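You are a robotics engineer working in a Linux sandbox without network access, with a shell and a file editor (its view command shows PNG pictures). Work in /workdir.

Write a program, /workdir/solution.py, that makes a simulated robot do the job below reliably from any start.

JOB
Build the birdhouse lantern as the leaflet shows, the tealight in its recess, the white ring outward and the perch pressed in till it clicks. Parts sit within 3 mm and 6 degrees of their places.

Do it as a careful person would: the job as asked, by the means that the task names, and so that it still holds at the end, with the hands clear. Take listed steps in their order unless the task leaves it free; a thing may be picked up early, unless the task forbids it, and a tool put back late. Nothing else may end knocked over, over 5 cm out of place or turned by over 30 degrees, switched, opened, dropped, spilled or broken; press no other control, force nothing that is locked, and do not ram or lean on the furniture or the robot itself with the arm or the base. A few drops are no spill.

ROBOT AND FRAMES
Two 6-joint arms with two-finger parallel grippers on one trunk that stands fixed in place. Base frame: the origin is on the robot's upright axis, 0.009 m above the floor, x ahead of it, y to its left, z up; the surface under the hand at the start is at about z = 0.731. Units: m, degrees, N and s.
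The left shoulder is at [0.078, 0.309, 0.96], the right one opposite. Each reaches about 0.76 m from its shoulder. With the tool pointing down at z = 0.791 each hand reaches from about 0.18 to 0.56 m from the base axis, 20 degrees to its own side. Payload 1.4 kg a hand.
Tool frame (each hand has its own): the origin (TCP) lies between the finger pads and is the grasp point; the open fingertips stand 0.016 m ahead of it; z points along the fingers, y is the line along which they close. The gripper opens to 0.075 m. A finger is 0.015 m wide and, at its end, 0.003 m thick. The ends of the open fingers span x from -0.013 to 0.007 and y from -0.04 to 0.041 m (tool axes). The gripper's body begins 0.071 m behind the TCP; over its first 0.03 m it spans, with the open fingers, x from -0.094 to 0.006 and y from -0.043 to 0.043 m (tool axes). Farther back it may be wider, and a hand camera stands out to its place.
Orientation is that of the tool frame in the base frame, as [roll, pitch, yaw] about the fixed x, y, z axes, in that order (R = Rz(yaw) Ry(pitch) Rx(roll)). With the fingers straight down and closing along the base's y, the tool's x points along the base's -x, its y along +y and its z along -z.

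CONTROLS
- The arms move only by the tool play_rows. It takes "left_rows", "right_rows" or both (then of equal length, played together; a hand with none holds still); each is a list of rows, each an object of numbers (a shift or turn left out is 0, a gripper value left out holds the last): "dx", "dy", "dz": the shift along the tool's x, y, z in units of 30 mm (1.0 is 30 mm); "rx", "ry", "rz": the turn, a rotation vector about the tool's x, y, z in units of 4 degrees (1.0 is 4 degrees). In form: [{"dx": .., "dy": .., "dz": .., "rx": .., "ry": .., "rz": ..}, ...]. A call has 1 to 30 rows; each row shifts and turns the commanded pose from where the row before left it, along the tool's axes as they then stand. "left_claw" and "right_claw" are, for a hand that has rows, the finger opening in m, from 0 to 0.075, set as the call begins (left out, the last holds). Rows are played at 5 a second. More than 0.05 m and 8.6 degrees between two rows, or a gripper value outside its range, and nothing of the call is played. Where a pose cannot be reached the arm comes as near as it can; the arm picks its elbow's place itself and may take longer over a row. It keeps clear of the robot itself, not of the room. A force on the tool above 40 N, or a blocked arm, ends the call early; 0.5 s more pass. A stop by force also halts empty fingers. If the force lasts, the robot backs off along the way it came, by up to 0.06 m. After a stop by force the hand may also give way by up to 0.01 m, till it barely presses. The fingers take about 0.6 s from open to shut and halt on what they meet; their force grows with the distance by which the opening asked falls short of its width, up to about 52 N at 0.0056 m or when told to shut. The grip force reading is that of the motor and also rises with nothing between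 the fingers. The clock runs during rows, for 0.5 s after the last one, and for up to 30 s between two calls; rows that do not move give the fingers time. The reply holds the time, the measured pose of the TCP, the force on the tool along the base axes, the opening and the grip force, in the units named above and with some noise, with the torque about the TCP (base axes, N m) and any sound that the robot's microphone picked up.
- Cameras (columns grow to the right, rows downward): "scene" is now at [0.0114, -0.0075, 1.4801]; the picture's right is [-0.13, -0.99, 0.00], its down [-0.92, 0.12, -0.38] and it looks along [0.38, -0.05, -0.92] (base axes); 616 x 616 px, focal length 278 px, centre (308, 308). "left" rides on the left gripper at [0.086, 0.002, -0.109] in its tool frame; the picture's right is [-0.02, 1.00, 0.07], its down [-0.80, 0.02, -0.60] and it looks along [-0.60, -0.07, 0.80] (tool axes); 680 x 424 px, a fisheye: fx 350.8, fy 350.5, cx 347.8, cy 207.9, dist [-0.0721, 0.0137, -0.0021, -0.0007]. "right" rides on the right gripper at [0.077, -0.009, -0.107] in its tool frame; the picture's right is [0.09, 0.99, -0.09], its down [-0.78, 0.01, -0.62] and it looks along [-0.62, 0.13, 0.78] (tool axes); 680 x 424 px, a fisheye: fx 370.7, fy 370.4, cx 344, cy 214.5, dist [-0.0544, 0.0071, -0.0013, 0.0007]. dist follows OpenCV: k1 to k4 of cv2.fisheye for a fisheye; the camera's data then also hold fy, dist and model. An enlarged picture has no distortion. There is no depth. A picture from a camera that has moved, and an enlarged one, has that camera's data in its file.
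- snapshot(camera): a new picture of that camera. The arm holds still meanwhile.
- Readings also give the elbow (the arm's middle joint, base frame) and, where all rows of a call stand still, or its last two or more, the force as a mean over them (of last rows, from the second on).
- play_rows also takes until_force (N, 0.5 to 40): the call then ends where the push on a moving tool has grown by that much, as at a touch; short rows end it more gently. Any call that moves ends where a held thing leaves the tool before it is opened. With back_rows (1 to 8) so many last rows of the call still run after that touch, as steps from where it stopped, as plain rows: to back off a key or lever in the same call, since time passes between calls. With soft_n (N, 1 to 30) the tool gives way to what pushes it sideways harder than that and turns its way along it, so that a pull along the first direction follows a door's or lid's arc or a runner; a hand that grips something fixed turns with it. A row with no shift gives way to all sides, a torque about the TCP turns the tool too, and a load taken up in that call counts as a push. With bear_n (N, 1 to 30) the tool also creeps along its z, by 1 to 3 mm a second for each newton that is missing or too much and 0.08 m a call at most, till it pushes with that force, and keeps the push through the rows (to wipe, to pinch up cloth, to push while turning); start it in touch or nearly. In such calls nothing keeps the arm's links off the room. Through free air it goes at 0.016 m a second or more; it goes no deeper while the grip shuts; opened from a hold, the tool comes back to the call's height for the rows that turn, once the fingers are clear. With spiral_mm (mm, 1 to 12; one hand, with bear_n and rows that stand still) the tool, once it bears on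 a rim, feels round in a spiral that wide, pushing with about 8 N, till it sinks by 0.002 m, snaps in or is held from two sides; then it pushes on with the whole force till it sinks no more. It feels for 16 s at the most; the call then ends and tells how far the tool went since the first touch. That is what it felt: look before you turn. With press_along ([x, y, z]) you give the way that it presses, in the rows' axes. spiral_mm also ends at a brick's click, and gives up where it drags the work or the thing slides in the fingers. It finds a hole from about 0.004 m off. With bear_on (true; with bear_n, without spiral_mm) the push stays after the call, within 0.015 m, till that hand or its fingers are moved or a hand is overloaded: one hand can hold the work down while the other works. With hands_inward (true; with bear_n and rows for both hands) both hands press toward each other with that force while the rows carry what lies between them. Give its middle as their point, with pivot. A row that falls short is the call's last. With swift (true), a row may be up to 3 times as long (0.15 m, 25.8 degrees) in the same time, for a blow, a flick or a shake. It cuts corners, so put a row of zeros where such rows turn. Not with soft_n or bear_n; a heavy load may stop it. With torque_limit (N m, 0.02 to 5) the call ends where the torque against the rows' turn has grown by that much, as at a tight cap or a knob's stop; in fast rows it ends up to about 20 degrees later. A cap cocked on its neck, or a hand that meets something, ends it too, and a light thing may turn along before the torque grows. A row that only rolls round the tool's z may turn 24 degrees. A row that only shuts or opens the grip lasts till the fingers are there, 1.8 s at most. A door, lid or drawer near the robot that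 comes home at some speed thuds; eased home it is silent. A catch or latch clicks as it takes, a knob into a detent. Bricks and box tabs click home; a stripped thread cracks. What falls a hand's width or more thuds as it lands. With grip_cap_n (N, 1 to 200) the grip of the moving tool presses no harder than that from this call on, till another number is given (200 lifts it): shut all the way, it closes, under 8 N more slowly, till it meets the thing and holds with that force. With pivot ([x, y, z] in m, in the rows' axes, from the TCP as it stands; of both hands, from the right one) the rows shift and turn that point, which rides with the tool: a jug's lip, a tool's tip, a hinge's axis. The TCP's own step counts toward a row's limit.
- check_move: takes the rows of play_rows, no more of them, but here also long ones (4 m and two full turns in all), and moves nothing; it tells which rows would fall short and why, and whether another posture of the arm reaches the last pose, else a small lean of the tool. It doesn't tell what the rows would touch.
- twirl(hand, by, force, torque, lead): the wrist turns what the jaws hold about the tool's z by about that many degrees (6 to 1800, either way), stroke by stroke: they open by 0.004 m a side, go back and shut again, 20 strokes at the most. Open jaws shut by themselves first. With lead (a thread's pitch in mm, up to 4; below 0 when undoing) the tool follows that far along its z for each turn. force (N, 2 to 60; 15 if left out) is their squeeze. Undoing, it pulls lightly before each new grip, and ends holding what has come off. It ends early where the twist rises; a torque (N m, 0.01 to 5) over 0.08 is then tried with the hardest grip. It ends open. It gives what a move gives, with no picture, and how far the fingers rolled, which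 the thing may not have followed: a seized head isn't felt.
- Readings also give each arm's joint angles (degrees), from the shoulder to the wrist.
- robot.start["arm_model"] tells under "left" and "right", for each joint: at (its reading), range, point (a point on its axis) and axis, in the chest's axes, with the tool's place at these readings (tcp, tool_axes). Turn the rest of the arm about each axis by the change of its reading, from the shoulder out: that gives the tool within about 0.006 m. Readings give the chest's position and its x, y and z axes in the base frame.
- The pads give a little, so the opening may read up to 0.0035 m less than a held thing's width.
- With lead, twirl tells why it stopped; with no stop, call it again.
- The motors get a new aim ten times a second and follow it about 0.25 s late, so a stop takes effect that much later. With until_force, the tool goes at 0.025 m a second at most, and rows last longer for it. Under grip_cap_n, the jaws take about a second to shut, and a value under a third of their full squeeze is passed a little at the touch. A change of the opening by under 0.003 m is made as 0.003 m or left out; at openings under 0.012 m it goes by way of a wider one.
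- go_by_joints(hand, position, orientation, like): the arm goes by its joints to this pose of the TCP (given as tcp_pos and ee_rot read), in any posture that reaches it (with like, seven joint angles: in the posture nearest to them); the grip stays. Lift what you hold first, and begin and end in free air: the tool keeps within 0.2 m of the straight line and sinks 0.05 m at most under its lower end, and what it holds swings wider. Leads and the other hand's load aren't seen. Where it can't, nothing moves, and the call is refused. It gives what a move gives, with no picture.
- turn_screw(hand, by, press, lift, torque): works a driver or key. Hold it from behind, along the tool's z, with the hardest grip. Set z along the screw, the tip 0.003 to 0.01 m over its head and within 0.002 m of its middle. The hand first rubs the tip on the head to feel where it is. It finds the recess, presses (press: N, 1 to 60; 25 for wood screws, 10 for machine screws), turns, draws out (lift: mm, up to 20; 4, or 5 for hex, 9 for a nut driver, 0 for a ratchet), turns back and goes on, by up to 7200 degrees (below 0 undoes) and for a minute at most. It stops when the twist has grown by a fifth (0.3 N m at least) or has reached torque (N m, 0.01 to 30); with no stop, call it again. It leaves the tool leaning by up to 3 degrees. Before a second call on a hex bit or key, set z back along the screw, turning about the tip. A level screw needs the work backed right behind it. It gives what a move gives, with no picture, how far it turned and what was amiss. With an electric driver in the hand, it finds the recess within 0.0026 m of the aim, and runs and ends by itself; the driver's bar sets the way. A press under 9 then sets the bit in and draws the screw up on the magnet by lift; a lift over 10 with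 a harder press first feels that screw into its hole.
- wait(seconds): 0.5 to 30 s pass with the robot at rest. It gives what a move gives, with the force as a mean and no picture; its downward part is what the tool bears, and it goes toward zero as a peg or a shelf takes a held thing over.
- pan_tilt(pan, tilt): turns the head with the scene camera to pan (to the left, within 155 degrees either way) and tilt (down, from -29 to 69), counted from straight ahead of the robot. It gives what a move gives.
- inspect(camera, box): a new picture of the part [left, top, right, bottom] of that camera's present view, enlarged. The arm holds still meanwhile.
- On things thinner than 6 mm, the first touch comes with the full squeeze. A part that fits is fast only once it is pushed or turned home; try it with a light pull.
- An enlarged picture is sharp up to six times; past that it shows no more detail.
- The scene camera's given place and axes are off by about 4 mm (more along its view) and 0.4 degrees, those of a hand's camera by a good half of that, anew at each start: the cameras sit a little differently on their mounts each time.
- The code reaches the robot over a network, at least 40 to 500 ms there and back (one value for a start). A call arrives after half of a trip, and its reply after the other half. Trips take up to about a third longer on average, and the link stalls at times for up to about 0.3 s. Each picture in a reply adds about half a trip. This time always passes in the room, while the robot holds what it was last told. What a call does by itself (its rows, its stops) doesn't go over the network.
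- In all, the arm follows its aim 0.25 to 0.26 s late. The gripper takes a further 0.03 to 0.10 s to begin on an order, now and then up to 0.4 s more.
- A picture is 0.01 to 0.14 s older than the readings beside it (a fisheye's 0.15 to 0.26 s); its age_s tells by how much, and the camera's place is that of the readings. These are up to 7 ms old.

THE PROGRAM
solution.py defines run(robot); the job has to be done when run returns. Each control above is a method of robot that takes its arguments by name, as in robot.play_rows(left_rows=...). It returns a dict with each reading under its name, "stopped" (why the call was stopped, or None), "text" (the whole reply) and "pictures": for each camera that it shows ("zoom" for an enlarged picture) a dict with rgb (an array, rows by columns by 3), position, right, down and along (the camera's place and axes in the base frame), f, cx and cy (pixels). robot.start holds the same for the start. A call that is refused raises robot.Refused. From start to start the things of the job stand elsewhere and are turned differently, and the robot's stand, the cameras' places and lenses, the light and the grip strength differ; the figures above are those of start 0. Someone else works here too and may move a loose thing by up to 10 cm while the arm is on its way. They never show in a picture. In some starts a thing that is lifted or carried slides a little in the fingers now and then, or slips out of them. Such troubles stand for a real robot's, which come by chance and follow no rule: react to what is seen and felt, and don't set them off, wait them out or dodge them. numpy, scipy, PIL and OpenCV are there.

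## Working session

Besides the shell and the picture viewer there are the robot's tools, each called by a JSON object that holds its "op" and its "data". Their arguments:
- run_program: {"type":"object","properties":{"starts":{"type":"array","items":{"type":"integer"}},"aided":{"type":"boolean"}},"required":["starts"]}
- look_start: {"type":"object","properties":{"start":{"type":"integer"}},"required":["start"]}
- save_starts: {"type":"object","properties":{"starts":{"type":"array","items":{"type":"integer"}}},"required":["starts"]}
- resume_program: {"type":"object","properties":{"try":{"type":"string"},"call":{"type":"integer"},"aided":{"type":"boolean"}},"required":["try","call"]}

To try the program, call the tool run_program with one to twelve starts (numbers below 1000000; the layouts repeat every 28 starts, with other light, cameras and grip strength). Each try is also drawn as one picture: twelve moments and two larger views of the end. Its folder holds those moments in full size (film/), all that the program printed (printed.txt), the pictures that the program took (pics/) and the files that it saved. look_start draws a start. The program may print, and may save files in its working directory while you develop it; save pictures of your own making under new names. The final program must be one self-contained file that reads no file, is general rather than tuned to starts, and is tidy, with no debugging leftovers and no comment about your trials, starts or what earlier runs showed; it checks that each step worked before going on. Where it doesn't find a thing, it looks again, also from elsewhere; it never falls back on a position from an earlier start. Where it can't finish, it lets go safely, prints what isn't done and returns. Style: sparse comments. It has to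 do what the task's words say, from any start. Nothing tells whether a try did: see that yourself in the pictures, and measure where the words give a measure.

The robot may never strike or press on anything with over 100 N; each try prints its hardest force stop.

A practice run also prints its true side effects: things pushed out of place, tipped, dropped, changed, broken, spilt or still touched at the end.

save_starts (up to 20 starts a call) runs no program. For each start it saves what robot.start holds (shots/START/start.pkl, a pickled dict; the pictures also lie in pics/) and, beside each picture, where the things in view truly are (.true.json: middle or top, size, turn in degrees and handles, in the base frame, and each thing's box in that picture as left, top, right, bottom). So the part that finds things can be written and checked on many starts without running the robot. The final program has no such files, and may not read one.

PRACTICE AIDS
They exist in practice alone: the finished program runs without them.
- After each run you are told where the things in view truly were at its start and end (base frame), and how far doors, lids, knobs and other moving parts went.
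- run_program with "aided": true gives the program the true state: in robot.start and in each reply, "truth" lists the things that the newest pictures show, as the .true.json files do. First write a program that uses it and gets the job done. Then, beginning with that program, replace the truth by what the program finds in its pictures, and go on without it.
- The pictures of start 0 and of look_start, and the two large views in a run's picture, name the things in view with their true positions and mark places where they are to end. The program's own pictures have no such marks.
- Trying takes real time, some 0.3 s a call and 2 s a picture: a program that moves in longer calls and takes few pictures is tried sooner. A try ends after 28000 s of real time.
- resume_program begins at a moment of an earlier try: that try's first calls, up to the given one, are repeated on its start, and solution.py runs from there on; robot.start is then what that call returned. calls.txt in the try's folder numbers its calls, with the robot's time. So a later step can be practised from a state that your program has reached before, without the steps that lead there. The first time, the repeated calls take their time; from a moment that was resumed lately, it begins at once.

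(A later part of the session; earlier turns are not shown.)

```bash
cd /workdir && cat src/i_job.py
```

```text
# ---------------------------------------------------------------- the job

ORDER = ("tealight", "post", "low wall", "entrance wall", "gable wall", "perch", "roof", "bird")
TIPS = {"post": [(0, 0, -11)], "low wall": [(-34, 0, 0), (34, 0, 0)], "gable wall": [(-42, 0, 0), (42, 0, 0)],
        "entrance wall": [(-42, 0, 0), (42, 0, 0)], "roof": [(0, -42, 53), (0, 42, 53)], "perch": [(7, 0, 0)]}
PECKS = np.array([(0, 0, 0)] * 3 + [(0, 1, 0), (0, -1, 0), (1, 0, 0), (-1, 0, 0), (0, 2, 0), (0, -2, 0)]) * 0.0006
MOST_SETBACKS, MOST_PUSH = 25, 31


def squeeze_for(part):
    return 6 if part.kind == "tealight" else 200


def tips_of(part):
    """The points of a part that go into its place first."""
    return np.array(TIPS.get(part.kind, [(0, 0, 0)])) * part.scale / 1000


def sits_in(part, seat, within=0.0025):
    miss = gap(seat.T, part.T)
    twist = {"tealight": Z, "perch": way_out(seat)}.get(part.kind, 0 * Z)
    return norm(miss[:3]) < within and norm(miss[3:] - twist * (miss[3:] @ twist)) < within * 2000 * DEG


class Job:
    def __init__(self, robot):
        self.site = Site(robot)
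        self.planner = Planner(self.site)
        self.floor, self.front = None, 0

    # ---- where things belong

    def seats(self, kind):
        """The places for parts of that kind, each as the group of its equally good seats."""
        front, (wall,), (roof,) = self.front, self.site.all_of("entrance wall"), self.site.all_of("roof")
        parent = {"perch": wall, "bird": roof}.get(kind, self.floor)
        spots = {
            "tealight": [[(0, 0, 10.5, yaw) for yaw in range(0, 360, 45)]],
            "post": [[(x, y, 16, 180 + 90 * k)] for k, (x, y) in enumerate(SOCKETS)],
            "low wall": [[(x, 0, 16, yaw) for yaw in (90, -90)] for x in (50, -50)],
            "entrance wall": [[(0, 42 * front, 16, 90 + 90 * front)]],
            "gable wall": [[(0, -42 * front, 16, yaw) for yaw in (0, 180)]],
            "perch": [[(0, -2, 40, 90)]],
            "roof": [[(0, 0, 86.9, yaw) for yaw in (0, 180)]],
            "bird": [[(0, 0, 63.2, 0 if wall.T[:3, 0] @ roof.T[:3, 0] > 0 else 180)]],
        }[kind]
        rolls = pose(R=turn(np.arange(0, 360, 60 if kind == "perch" else 360)[:, None] * DEG * X))
        return [[Part(kind, spot(*place, parent.scale) @ roll, parent.scale, parent) for place in group for roll in rolls]
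                for group in spots]

    def house(self):
        return self.site.riders(self.floor)

    def loose(self, kind):
        return [part for part in self.site.all_of(kind) if self.floor not in part.chain]

    def free_seats(self, kind):
        return [group for group in self.seats(kind)
                if all(norm(part.origin - group[0].origin) > 0.01 for part in self.house() if part.kind == kind)]

    def next_plan(self, kind):
        loose, free = self.loose(kind), self.free_seats(kind)
        table = self.planner.plans([p for p in loose if isinstance(p.parent, Arm)] or loose, free)
        matchings = [[row[k] for row, k in zip(table, order)] for order in itertools.permutations(range(len(free)), len(table))]
        return min(min(matchings, key=lambda plans: sum(min(p.cost, 15) for p in plans)), key=lambda p: p.cost)

    def rehearse(self, front):
        """The cost of the last steps with the entrance on that side of the floor."""
        self.front, total = front, 0
        before = [(part, part.parent, part.seat) for part in self.site.parts]
        for kind in ORDER[3:]:
            total += min(self.next_plan(kind).cost, 30)
            (part,), seat = self.site.all_of(kind), self.seats(kind)[0][0]
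            part.parent, part.seat = seat.parent, seat.seat
        for part, parent, seat in before:
            part.parent, part.seat = parent, seat
        return total

    # ---- moving and taking

    def travel(self, arm, T):
        if norm(gap(arm.T, T)) > 0.002:
            if arm.play(self.planner.route(arm, T))["stopped"]:
                raise Trouble(f"the {arm.hand} arm met something on its way")
            arm.aim = nudged(arm.aim, 0.3 * gap(arm.aim, arm.read))

    def make_way(self, arm, focus, stations):
        """Sends the other hand to where it can watch the focus while this one goes through the stations."""
        self.travel(arm.other, self.planner.lookout(arm.other, focus, np.array([arm.T, *stations])))

    def park(self):
        for arm in self.site.arms:
            self.travel(arm, tool_at(arm.hand, np.array([82 * SIDE[arm.hand], -20, 18, -20, 0, 0]) * DEG))

    def take(self, arm, part, grasps, k, skew=0.0):
        """Brings the open fingers round the part and shuts them."""
        def goal():
            return skewed(part.T @ grasps.T[k], apply(part.T, grasps.contacts[k]), skew)

        held = isinstance(part.parent, Arm)
        around_it = [part] if held else self.site.riders(part.chain[-1])
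        arm.grip(grasps.opening + abs(skew) * 0.057)
        self.travel(arm, goal() @ pose(-Z * STANDOFF) if held else backed(goal(), STANDOFF))
        if self.site.look(around_it, self.site.arms if held else [arm], not held, [part]).get(part, 0) < SEEN:
            raise Trouble(f"the {part.kind} is not where it was")
        arm.move(goal() @ pose(-Z * 0.025) if held else backed(goal(), 0.025))
        self.site.look([part], self.site.arms if held else [arm], False)
        arm.steer(goal())
        arm.grip(0, 4 if abs(skew) > 6 * DEG else squeeze_for(part))
        if not max(grasps.widths[k] - 0.0045, 0.001) < arm.opening < grasps.widths[k] + 0.004 + 0.03 * abs(skew):
            raise Trouble(f"the fingers missed the {part.kind}")
        if held:
            part.parent.load = None
        else:
            part.source = Part(part.kind, part.seat, part.scale, part.parent)
        arm.load, part.parent, part.seat, part.home = part, arm, inverse(grasps.T[k]), None

    def fetch(self, plan):
        """Picks the part up and passes it on as planned. Gives the arm that then holds it."""
        arm, part, grasps = plan.arm, plan.part, plan.grasps
        if part.parent is not arm:
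            places = [part] if plan.meetings else [part, plan.seat]
            self.make_way(arm, entry_of(plan.seat), [place.T @ grasps.T[plan.holds[0]] for place in places])
            self.take(arm, part, grasps, plan.holds[0], plan.skew)
            arm.move(shifted(arm.T, Z * 0.025), 0.007)
            arm.grip(0, squeeze_for(part))
            self.check_hold(arm)
        for k, meeting in zip(plan.holds[1:], plan.meetings):
            self.make_way(arm, meeting[:3, 3], [meeting])
            self.travel(arm, meeting)
            self.take(arm.other, part, grasps, k)
            arm.grip(grasps.opening)
            arm.move(arm.T @ pose(-Z * STANDOFF))
            arm = arm.other
            self.check_hold(arm)
        return arm

    def check_hold(self, arm):
        part = arm.load
        if self.site.look([part], [arm], False, [part]).get(part, 1) < SEEN:
            raise Trouble(f"the {part.kind} does not sit in the hand as it should")

    # ---- putting in

    def aim_for(self, seat):
        """Sets a wall's seat between the grooves as the posts truly stand."""
        if seat.kind in WALLS:
            posts = [part for part in self.house() if part.kind == "post"]
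            grooves = np.concatenate([post.place([(0.008, 0, 0.08), (0, 0.008, 0.08)]) for post in posts])
            a, b = (grooves[norm(grooves - tip).argmin()] for tip in apply(seat.T, tips_of(seat)))
            seat.put(upright((a + b) / 2 - Z * depth_of(seat), np.arctan2(*(b - a)[1::-1])))

    def watch(self, arm, seat, scene=False, firm=False):
        """Looks at the house and the held part, which may count as firm in the hand. Gives how far it has to go."""
        part = arm.load
        seen = self.site.look([*self.house(), part], self.site.arms, scene, [] if firm else [part])
        if seen.pop(part, firm) < SEEN or max(seen.values(), default=0) < SEEN:
            raise Trouble(f"the {part.kind} or its place is not where it should be")
        self.aim_for(seat)
        return ((apply(part.T, tips_of(part)) - apply(seat.T, tips_of(part))) @ way_out(seat)).max()

    def peck(self, arm, seat, aside, firm=False):
        """Lines the held part up with its place and sets it a little way in. Tells whether it went in."""
        part, depth, way = arm.load, depth_of(seat), way_out(seat)
        aside = (np.column_stack([np.cross(Z, way), Z, way]) if part.kind == "perch" else seat.T[:3, :3]) @ aside
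        dip, tips = min(0.007, 0.8 * depth), apply(part.seat, tips_of(part))
        arm.steer(tool_for(part, seat, depth + 0.005), tips)
        self.watch(arm, seat, not firm, firm)
        arm.steer(shifted(tool_for(part, seat, depth + 0.0015), aside), tips, 0.0003, 6)
        arm.move(shifted(tool_for(part, seat, depth - dip), aside), 0.0012, until_force=7)
        return self.watch(arm, seat, firm=firm) < depth - 0.4 * dip

    def enter(self, arm, seat):
        part, depth = arm.load, depth_of(seat)
        self.make_way(arm, entry_of(seat), [tool_for(part, seat, height) for height in (0, depth + HOVER)])
        self.travel(arm, tool_for(part, seat, depth + HOVER))
        self.watch(arm, seat, True)
        if not any(self.peck(arm, seat, aside) for aside in PECKS):
            raise Trouble(f"the {part.kind} does not go in")

    def lower(self, arm, seat, slide):
        """Takes the part down in stages, easing it sideways where it binds."""
        part = arm.load
        for height in np.arange(depth_of(seat) - 0.02, slide + 0.008, -0.022):
            arm.ease(seat.T[:3, 1])
            arm.move(tool_for(part, seat, height), 0.005, until_force=9)
        for _ in range(5):
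            arm.move(tool_for(part, seat, slide - 0.0005), 0.003, until_force=9)
            if self.watch(arm, seat) < slide + 0.0025:
                return
            arm.ease(seat.T[:3, 0], seat.T[:3, 1])
        raise Trouble(f"the {part.kind} sticks")

    def back_up(self, arm, seat):
        """Sets the arm's shut fingers against the gable wall, right behind the perch. Gives their place on it."""
        (wall,), way = self.site.all_of("gable wall"), way_out(seat)
        cost, T = self.planner.backing(arm, seat, [*self.site.things, arm.other])
        if not np.isfinite(cost):
            raise Trouble("the house can't be held from behind")
        back = Body(inverse(wall.T) @ T, wall)
        arm.grip(0)
        self.travel(arm, shifted(back.T, -way * HOVER))
        self.watch(arm.other, seat, True, True)
        arm.steer(shifted(back.T, -way * 0.0015))
        return back

    def squeeze(self, arm, seat, back):
        """Lets both hands push harder and harder along the perch's line. Tells whether it clicked."""
        arms, ways = (arm, arm.other), np.outer((-1, 1), way_out(seat))
        for step in range(30):
            if step % 3 == 2:
                self.watch(arm, seat, firm=True)
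            errors = np.array([gap(arm.T, tool_for(arm.load, seat, 0)), gap(arm.other.T, back.T)])
            errors[:, :3] -= ways * (errors[:, :3] * ways).sum() / 2
            reply = arm.play(*([nudged(a.aim, 0.7 * error + lead_for(a.hand, a.read, 1.8 * way))]
                               for a, error, way in zip(arms, errors, ways)))
            LOG.setdefault('press',[]).append([(a.hand,a.aim,a.read,reply[a.hand+'_wrist_force'],reply[a.hand+'_wrist_torque']) for a in arms]); print('   press',*(mm(-e) for e in errors),(arm.force@ways[1]).round(),(arm.other.force@ways[0]).round(),arm.force[2].round())
            if "click" in reply["text"] or "snap" in reply["text"]:
                return True
            if reply["stopped"] or (arm.force - arm.other.force) @ ways[1] > 2 * MOST_PUSH:
                break
        return False

    def press(self, arm, seat):
        """Pushes the perch home while the other hand backs the house."""
        part, depth, way = arm.load, depth_of(seat), way_out(seat)
        shown = shifted(tool_for(part, seat, depth + HOVER), Z * SHOWN)
        self.make_way(arm, (shown @ part.seat)[:3, 3], [shown])
        self.travel(arm, shown)
        self.watch(arm, seat, True)
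        self.travel(arm, tool_for(part, seat, depth + HOVER))
        back = self.back_up(arm.other, seat)
        if not any(self.peck(arm, seat, 2.5 * aside, True) for aside in PECKS[1:]):
            raise Trouble("the perch does not go in")
        try:
            clicked = self.squeeze(arm, seat, back)
        finally:
            arm.play(*(nudged(a.aim, np.linspace(0.1, 1, 10)[:, None] * gap(a.aim, a.read)) for a in (arm, arm.other)))
            arm.other.move(shifted(arm.other.T, -way * HOVER))
        if not clicked:
            raise Trouble("the perch did not click")

    def draw_back(self, arm, seat):
        """Takes a held part that is at its place out of it again."""
        if arm.load:
            way, step = way_out(seat), gap(arm.load.T, drawn_out(seat, depth_of(seat) + HOVER))[:3]
            if step @ way > 0 and norm(np.cross(step, way)) < 0.02:
                arm.move(shifted(arm.T, way * (step @ way)), 0.006)

    def release(self, arm, seat, opening):
        part, arm.load = arm.load, None
        part.parent, part.seat, part.home = seat.parent, seat.seat, seat.seat
        arm.grip(opening)
        arm.move(backed(arm.T, 0.035))
        if self.site.look(self.house(), self.site.arms, False, [part]).get(part, 0) < SEEN or not sits_in(part, seat):
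            part.lose()
            raise Trouble(f"the {part.kind} did not stay in its place")

    def put_in(self, kind):
        if kind == "entrance wall" and not self.front:
            self.front = min((1, -1), key=self.rehearse)
        plan = self.next_plan(kind)
        if not np.isfinite(plan.cost):
            raise Trouble(f"the {kind} is out of reach")
        arm = self.fetch(plan)
        try:
            if kind == "perch":
                self.press(arm, plan.seat)
            else:
                self.enter(arm, plan.seat)
                self.lower(arm, plan.seat, plan.slide)
        except Trouble:
            self.draw_back(arm, plan.seat)
            raise
        self.release(arm, plan.seat, plan.grasps.opening - 0.004)

    # ---- the course of the work

    def take_stock(self):
        site = self.site
        self.park()
        survey = site.survey()
        site.leaflets = find_leaflets(survey.wide, site.level)
        survey.blockers += site.leaflets
        site.parts = survey.kit()
        self.floor, site.scale = site.parts[0], site.parts[0].scale
        for arm in site.arms:
            site.calibrate(arm)

    def recover(self):
        """Backs off after a setback and finds out how things stand."""
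        for arm in self.site.arms:
            if not arm.load:
                arm.grip(arm.opening + 0.012)
        self.park()
        self.site.refind()

    def undone(self):
        return [kind for kind in ORDER if self.loose(kind)]

    def build(self):
        self.take_stock()
        for _ in range(MOST_SETBACKS):
            try:
                while self.undone():
                    self.put_in(self.undone()[0])
                break
            except Trouble as trouble:
                print("Setback:", trouble)
            self.recover()
        self.park()
```

```bash
cd /workdir && cat src/h_plan.py
```

```text
# ---------------------------------------------------------------- grasps, reach and routes

def around(a, b, step):
    return [a * np.cos(t) + b * np.sin(t) for t in np.arange(0, 360, step) * DEG]


# closing axes, and for each point of contact: x, y, z, width, how far the fingertips pass it (mm), and a cost
GABLE_HOLDS = ((Y, -Y), [(0, 0, 106, 4, 10, 0), (0, 0, 12, 4, 10, 0.5)]
               + [(side * x, 0, z, 4, 9, cost) for side in (1, -1)
                  for x, z, cost in ((16, 98, 0.3), (31, 91, 0.8), (32, 60, 0.5), (32, 20, 0.7))])
HOLDS = {
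    "tealight": (around(X, Y, 15), [(0, 0, 12, 38, 5, 0), (0, 0, 15, 38, 5, 0.4)]),
    "post": (around(X, Y, 90), [(0, 0, 70, 20, 10, 0), (0, 0, 56, 20, 10, 0.2), (0, 0, 38, 20, 10, 0.5), (0, 0, 12, 20, 10, 0.5)]),
    "low wall": ((Y, -Y), [(0, 0, 70, 4, 9, 0), (0, 0, 11, 4, 10, 0.5)]
                 + [(side * x, 0, z, 4, 8, cost) for side in (1, -1)
                    for x, z, cost in ((14, 72, 0.3), (25, 72, 0.8), (26, 40, 0.5), (25, 12, 0.7))]),
    "gable wall": GABLE_HOLDS,
    "entrance wall": GABLE_HOLDS,
    "perch": (around(Y, Z, 30), [(-32, 0, 0, 15, 4.5, 0.3), (-32, 0, 0, 15, 2.5, 1), (-32, 0, 0, 15, 8, 0), (-9, 0, 0, 15, 4, 2)]),
    "roof": ((X, -X), [(0, y, 69, 16, 8, abs(y) / 35) for y in (0, 22, -22, 44, -44)]),
    "bird": ((Y, -Y), [(3, 0, 29, 13, 8, 0), (11, 0, 40, 13, 7, 0.5), (-19, 0, 29, 13, 7, 0.8)]),
}
SPARE, STANDOFF, HOVER, SHOWN = 0.016, 0.045, 0.022, 0.1
# how deep each part goes into its place (mm), and how far it may slide home by itself (m)
DEPTHS = {"tealight": 5.5, "post": 11, "low wall": 80, "gable wall": 80, "entrance wall": 80, "perch": 7, "roof": 14, "bird": 11}
SLIDES = {"low wall": (0, 0.01, 0.02, 0.03), "gable wall": (0, 0.01, 0.02, 0.03), "entrance wall": (0, 0.01, 0.02, 0.03),
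          "tealight": (0, 0.003)}


class Grasps:
    """The ways to hold a part: tool poses in its frame, with their points of contact, widths and costs."""

    def __init__(self, part):
        axes, points = HOLDS[part.kind]
        lengthwise = X if part.kind == "perch" else -Z
        turns = np.array([np.column_stack([np.cross(y, lengthwise), y, lengthwise]) for y in axes])
        turns = (turns[:, None] @ turn(np.arange(0, 360, 10)[:, None] * DEG * Y)).reshape(-1, 3, 3)
        points, turns = np.repeat(points, len(turns), 0), np.tile(turns, (len(points), 1, 1))
        contacts, widths = points[:, :3] * part.scale / 1000, points[:, 3] * part.scale / 1000
        T = pose(contacts + turns[..., 2] * (points[:, 4:5] / 1000 - FINGERTIP) + turns[..., 0] * 0.002, turns)
        middles, radii = hand_balls(widths.max() + SPARE)
        free = (part.at(np.eye(4)).distance(apply(T, middles)) - radii).min(1) > 0.003
        self.T, self.contacts, self.widths, self.costs = T[free], contacts[free], widths[free], points[free, 5]
        self.opening = widths.max() + SPARE
        if isinstance(part.parent, Arm):
            self.T[-1] = inverse(part.seat)
            self.contacts[-1] = apply(self.T[-1], Z * 0.008)

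    def clashes(self, first, second):
        """The cost of two hands on the part at once, for each pair of these grasps."""
        across = inverse(self.T[first])[:, None] @ self.T[second]
        apart = norm(self.contacts[first][:, None] - self.contacts[second])
        cost = np.where((across[..., 2, 2] < 0.3) & (apart > 0.018), 0.0, np.inf)
        (middles, radii), hand = hand_balls(self.opening), hand_parts(self.opening)
        for T in (across, inverse(across)):
            k = np.isfinite(cost)
            gaps = np.min([part.distance(apply(T[k], middles), 0.06) for part in hand], 0) - radii
            cost[k] += shortfall(gaps.min(1), 0.004, 0.016)
        return cost

    def chains(self, first, last, changes, limit):
        """Promising sequences of grasps with their costs, given the costs of starting and of ending with each."""
        if not changes:
            return [((first + last).min(), [(first + last).argmin()])]
        if first.min() + last.min() >= limit:
            return []
        a, b = (np.argsort(c)[:min(np.isfinite(c).sum(), 60 // changes ** 2)] for c in (first, last + self.costs))
        if changes == 1:
            stages, cost = (a, b), first[a, None] + self.clashes(a, b)
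        else:
            m = np.arange(0, len(self.T), 2)
            stages = (a, m, b)
            cost = (first[a, None] + self.clashes(a, m) + self.costs[m])[..., None] + self.clashes(m, b)
        cost = cost + (last + self.costs)[b]
        order = np.argsort(cost, axis=None)[np.arange(30) ** 2 // 3 % cost.size]
        return [(cost.flat[k], [stage[i] for stage, i in zip(stages, np.unravel_index(k, cost.shape))]) for k in order[1:]]


def backed(T, distance):
    """The tool drawn back from T along its fingers and upward."""
    return shifted(T, unit(Z - 1.5 * T[..., :3, 2]) * distance)


def shortfall(value, least, enough):
    """A cost that rises from 0 to 1 as the value falls from enough to least, and is endless below that."""
    return np.where(value < least, np.inf, np.clip((enough - value) / (enough - least), 0, 1) ** 2)


def posture_cost(hand, T):
    room = joint_room(hand, T)
    return 1.5 * shortfall(room, 3 * DEG, 20 * DEG) + 3 * shortfall(room, 3 * DEG, 10 * DEG)


def way_out(seat):
    return -seat.T[:3, 0] if seat.kind == "perch" else Z


def drawn_out(seat, distance):
    """The pose of a part that is this far short of its seat."""
    return shifted(seat.T, way_out(seat) * distance)


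def depth_of(part):
    return DEPTHS[part.kind] * part.scale / 1000


def entry_of(seat):
    """The point where a part passes into its place."""
    return drawn_out(seat, depth_of(seat) + 0.005)[:3, 3]


def tool_for(part, seat, distance):
    """The pose of the tool that holds the part this far short of its seat."""
    return drawn_out(seat, distance) @ inverse(part.seat)


def skewed(T, centre, angle):
    return pose(centre, turn(Z * angle)) @ shifted(T, -centre)


@dataclasses.dataclass
class Plan:
    """How a part gets to its seat: the arm that picks it up, the grasps in turn, and where it changes hands."""

    cost: float
    part: Part = None
    grasps: Grasps = None
    arm: Arm = None
    holds: tuple = ()
    meetings: tuple = ()
    skew: float = 0.0
    seat: Part = None
    slide: float = 0.0


class Planner:
    def __init__(self, site):
        self.site = site

    def gaps(self, arm, T, opening, things):
        """The free space around each ball of the arm with its tool at T, and the balls' radii."""
        (middles, radii), (limbs, girths) = hand_balls(opening), limb_balls(arm.hand, T)
        points, radii = np.concatenate([apply(T, middles), limbs[:, 3:]], 1), np.r_[radii, girths[3:]]
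        return self.distance(points, things) - radii, radii

    def distance(self, points, things):
        found = points[..., 2] - self.site.level
        for thing in things:
            found = np.minimum(found, thing.distance(points))
        return found

    def cost(self, arm, stations, opening, things):
        """The cost of each way of taking the tool through the stations: endless if out of reach or blocked."""
        cost = np.max([posture_cost(arm.hand, T) for T in stations], 0)
        crowding = np.zeros(len(cost))
        for T in stations:
            k = np.flatnonzero(np.isfinite(cost + crowding))
            if len(k):
                gaps, radii = self.gaps(arm, T[k], opening, things)
                crowding[k] = np.maximum(crowding[k], 0.7 * shortfall(gaps[:, radii < 0.005].min(1), 0.0003, 0.004)
                                         + 2.5 * shortfall(gaps[:, radii > 0.005].min(1), 0.004, 0.03))
        return cost + crowding

    def picks(self, arm, part, grasps):
        """For each grasp, the cost of picking the part up with it, and the skew that brings it into reach."""
        costs, skews = np.full(len(grasps.T), np.inf), np.zeros(len(grasps.T))
        if isinstance(part.parent, Arm):
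            costs[-1] = 0 if part.parent is arm else np.inf
            return costs, skews
        for skew in sorted(range(-35, 36, 5), key=abs) if part.kind != "tealight" else [0]:
            extra = abs(skew) / 4
            k = np.flatnonzero((costs > extra) & (extra < costs.min() + 4))
            T = skewed(part.T @ grasps.T[k], apply(part.T, grasps.contacts[k]), skew * DEG)
            cost = extra + grasps.costs[k] + self.cost(arm, [T, backed(T, 0.02), backed(T, STANDOFF), shifted(T, Z * 0.025)],
                                                       grasps.opening + abs(skew) * 0.001, self.site.things)
            better = cost < costs[k]
            costs[k[better]], skews[k[better]] = cost[better], skew * DEG
        return costs, skews

    def places(self, arm, seats, grasps, things):
        """For each grasp, the cost of putting the part in the best of the seats, that seat, and how far it slides."""
        ways = list(itertools.product(seats, SLIDES.get(seats[0].kind, (0,))))
        costs = np.full((len(ways), len(grasps.T)), np.inf)
        for cost, (seat, slide) in zip(costs, ways):
            k = np.flatnonzero(costs.min(0) > 60 * slide + 0.3)
            T, above = (drawn_out(seat, d) @ grasps.T[k] for d in (slide, depth_of(seat) + HOVER))
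            sight = unit(seat.origin - apply(T, arm.lens.seat[:3, 3]))
            stations = [T, above, backed(T, 0.035)] + [shifted(above, Z * SHOWN)] * (seat.kind == "perch")
            cost[k] = (self.cost(arm, stations, grasps.opening - 0.004, things) + 60 * slide
                       + shortfall(norm(sight[:, :2]), -0.1, 0.35) + 0.6 * (1 + T[:, 2, 2]))
        if seats[0].kind == "perch":
            costs += self.backing(arm.other, seats[0], things)[0]
        return costs.min(0), [ways[k] for k in costs.argmin(0)]

    def backing(self, arm, seat, things):
        """The cost and the pose of setting the shut fingers against the house right behind the perch."""
        way = way_out(seat)
        heading, dip, roll = grid(range(-75, 76, 15), range(5, 81, 15), range(0, 360, 30)).T * DEG
        R = Rotation.from_euler("ZYZ", np.c_[heading + np.arctan2(way[1], way[0]), np.pi / 2 + dip, roll]).as_matrix()
        tips = apply(pose(R=R), hand_balls(0)[0][:8])
        T = pose(seat.place((0.088, 0, 0)) - tips[np.arange(len(R)), (tips @ way).argmax(1)], R)
        cost = self.cost(arm, [shifted(T, -way * d) for d in (0.004, HOVER)], 0, things) + 0.7 * (1 - R[:, :, 2] @ way)
        return cost.min(), T[cost.argmin()]

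    @functools.cache
    def meeting_poses(self, hand):
        side = SIDE[hand]
        x, y, z, heading, dip, roll = grid((0.32, 0.4), (0,), (0.96, 1.03), np.arange(20, 140, 20) * DEG * -side,
                                           np.arange(-20, 61, 20) * DEG, np.arange(0, 360, 30) * DEG).T
        T = pose(np.c_[x, y, z], Rotation.from_euler("ZYZ", np.c_[heading, np.pi / 2 + dip, roll]).as_matrix())
        return T[(posture_cost(hand, T) < 0.5) & (apply(T, -WRIST_TO_TCP)[:, 1] * side > 0.07)]

    def handover(self, giver, grasps, first, second):
        """The cost of handing the part from one grasp to the other, and the giving tool's pose for it."""
        taker, across = giver.other, inverse(grasps.T[first]) @ grasps.T[second]
        T = self.meeting_poses(giver.hand)
        cost = posture_cost(giver.hand, T) + posture_cost(taker.hand, T @ across)
        cost[apply(T @ across, -WRIST_TO_TCP)[:, 1] * SIDE[taker.hand] < 0.07] = np.inf
        T = T[np.argsort(cost)[:min(12, np.isfinite(cost).sum())]]
        things = [thing for thing in self.site.things if not isinstance(thing.parent, Arm)]
        cost = sum(self.cost(arm, [tool, tool @ pose(-Z * STANDOFF)], grasps.opening, things)
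                   for arm, tool in ((giver, T), (taker, T @ across)))
        return (cost.min(), T[cost.argmin()]) if len(T) else (np.inf, None)

    def plan(self, part, grasps, picks, places, limit=np.inf):
        """The cheapest way to the seat, with the part changing hands twice at the most."""
        best = Plan(limit)
        for changes, arm in itertools.product(range(3), self.site.arms):
            (first, skews), (last, ways) = picks[arm], places[arm.other if changes == 1 else arm]
            for cost, holds in grasps.chains(first + 3.5 * changes, last, changes, best.cost):
                if cost > best.cost - 0.2:
                    break
                meetings = [self.handover(giver, grasps, *pair) for giver, pair in zip((arm, arm.other), zip(holds, holds[1:]))]
                cost += sum(extra for extra, _ in meetings)
                if cost < best.cost:
                    best = Plan(cost, part, grasps, arm, holds, [T for _, T in meetings], skews[holds[0]], *ways[holds[-1]])
        return best

    def plans(self, parts, seat_groups):
        """A table of plans for taking each of these like parts to each group of seats."""
        grasps, arms = Grasps(parts[0]), self.site.arms
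        things = [thing for thing in self.site.things if [thing] != parts]
        picks = [{arm: self.picks(arm, part, grasps) for arm in arms} for part in parts]
        places = [{arm: self.places(arm, seats, grasps, things) for arm in arms} for seats in seat_groups]
        return [[self.plan(part, grasps, pick, place) for place in places] for part, pick in zip(parts, picks)]

    def route(self, arm, T):
        """Commanded poses that take the tool to T clear of everything."""
        start, goal = (joints_of(arm.hand, read)[0] for read in (arm.aim, arm.setting(T)))

        def raised(q):
            """The posture itself, and others with the hand higher or nearer."""
            tool = tool_at(arm.hand, q)
            inward = unit((arm_base(arm.hand) - tool[:3, 3]) * (1, 1, 0))
            poses = shifted(tool, np.array([Z * 0.05, Z * 0.11, Z * 0.06 + inward * 0.08, Z * 0.14 + inward * 0.14]))
            lifted = q - np.outer((15, 35), (0, 1, 0, 0, 0, 0)) * DEG
            return [q, *joints_of(arm.hand, poses[joint_room(arm.hand, poses) > 0])[0], *lifted]

        ways = [np.array([start, a, b, goal]) for a, b in itertools.product(raised(start), raised(goal))]
        ways += [np.array([start, a, (a + b) / 2 - np.array([0, 30, 0, 0, 0, 0]) * DEG, b, goal]) for _, a, b, _ in ways]
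        ways.sort(key=lambda way: norm(np.diff(way, axis=0) * (1, 1, 1, 0.5, 0.5, 0.2)).sum())
        trials = []
        for way in ways:
            path = joint_path(arm.hand, way)
            trials.append((self.safety(arm, path, T), path))
            if trials[-1][0] > 0:
                break
        safety, path = best_first(trials)[0]
        if safety < -0.02:
            raise Trouble(f"no clear way for the {arm.hand} hand")
        return path[1:]

    def safety(self, arm, path, end):
        """By how much the path keeps more than the wanted distance, which is less near its ends."""
        dense = np.concatenate([nudged(path[:-1], gap(path[:-1], path[1:]) * t)[:, None] for t in (0, 0.5)], 1)
        dense = np.concatenate([dense.reshape(-1, 4, 4), path[-1:]])
        T = nudged(dense, np.linspace(gap(path[0], arm.T), gap(path[-1], end), len(dense)))
        things = [thing for thing in self.site.things if thing is not arm.load] + [arm.other]
        gaps = self.gaps(arm, T, arm.opening, things)[0].min(1)
        if arm.load:
            points = apply(T @ arm.load.seat, arm.load.shape.points * arm.load.scale)
            gaps = np.minimum(gaps, self.distance(points, things).min(1))
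        travelled = np.r_[0, np.cumsum(norm(gap(T[:-1], T[1:]) * np.repeat([1, 0.06], 3)))]
        wanted = np.minimum(0.7 * gaps[0] + 0.15 * travelled, 0.7 * gaps[-1] + 0.15 * (travelled[-1] - travelled))
        wanted = np.minimum(wanted - 0.003, 0.03)
        return (gaps - wanted).min() - 0.02 * (gaps < np.minimum(wanted, 0.003)).any()

    def lookout(self, arm, focus, stations):
        """A pose out of the other arm's way from which the arm's camera sees the focus."""
        side, eye = SIDE[arm.hand], self.site.head.origin
        swing, out, up, veer, roll = grid(np.arange(0, 81, 16) * DEG * side, (0.17, 0.24, 0.32), (-0.04, 0.02, 0.09),
                                          (-0.5, 0, 0.5), np.arange(0, 360, 30) * DEG).T
        points = arm_base(arm.hand) + np.c_[out * np.cos(swing), out * np.sin(swing), up]
        z = unit(focus - points)
        y = unit(np.cross(Z, z))
        R = np.stack([np.cross(y, z), y, z], -1) @ turn(roll[:, None] * Z) @ turn(veer[:, None] * X + 0.35 * Y)
        T = np.concatenate([[arm.T], pose(points, R)])
        cost = posture_cost(arm.hand, T) + 2 * norm(T[:, :3, 3] - focus) + np.r_[-0.4, abs(veer)]
        sight = unit(apply(inverse(T), focus) - arm.lens.seat[:3, 3])
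        cost += 5 * ((sight[:, 0] < -0.5) | (sight[:, 0] > -0.12) | (sight[:, 2] < 0.75))
        T, cost = T[np.isfinite(cost)], cost[np.isfinite(cost)]
        lenses = apply(T, arm.lens.seat[:3, 3])
        cost += np.any([part.hides(focus + 0 * lenses, lenses) for part in self.site.parts], 0)
        middles, radii = hand_balls(WIDE_OPEN)
        limbs, girths = limb_balls(arm.hand, T)
        points, radii = np.concatenate([apply(T, middles[::4]), limbs[:, 4:]], 1), np.r_[radii[::4], girths[4:]]
        others = np.concatenate([apply(stations, middles[::6]), limb_balls(arm.other.hand, stations)[0][:, 7:]], 1)
        cost += 4 * shortfall((KDTree(others.reshape(-1, 3)).query(points)[0] - radii).min(1), 0.06, 0.16)
        cost += 3 * shortfall((self.distance(points, self.site.things) - radii).min(1), 0.02, 0.045)
        for ray in unit(np.r_[stations[:, :3, 3], [focus]] - eye):
            cost += 0.6 * shortfall((norm(np.cross(points - eye, ray)) - radii).min(1) + 0.05, 0, 0.12)
        if not np.isfinite(cost.min()):
            raise Trouble(f"no free place for the {arm.hand} hand")
        return T[cost.argmin()]


def joint_path(hand, postures):
    """Tool poses along straight lines between the postures, no farther apart than a row may be."""
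    path = [tool_at(hand, postures[:1])]
    for a, b in zip(postures, postures[1:]):
        poses = tool_at(hand, np.linspace(a, b, 13))
        steps = gap(poses[:-1], poses[1:]) * 12
        count = int(np.ceil(max(norm(steps[:, :3]).max() / 0.04, norm(steps[:, 3:]).max() / (7.5 * DEG)) - 1e-6))
        if count:
            path.append(tool_at(hand, np.linspace(a, b, count + 1)[1:]))
    return np.concatenate(path + [tool_at(hand, postures[-1:])])
```

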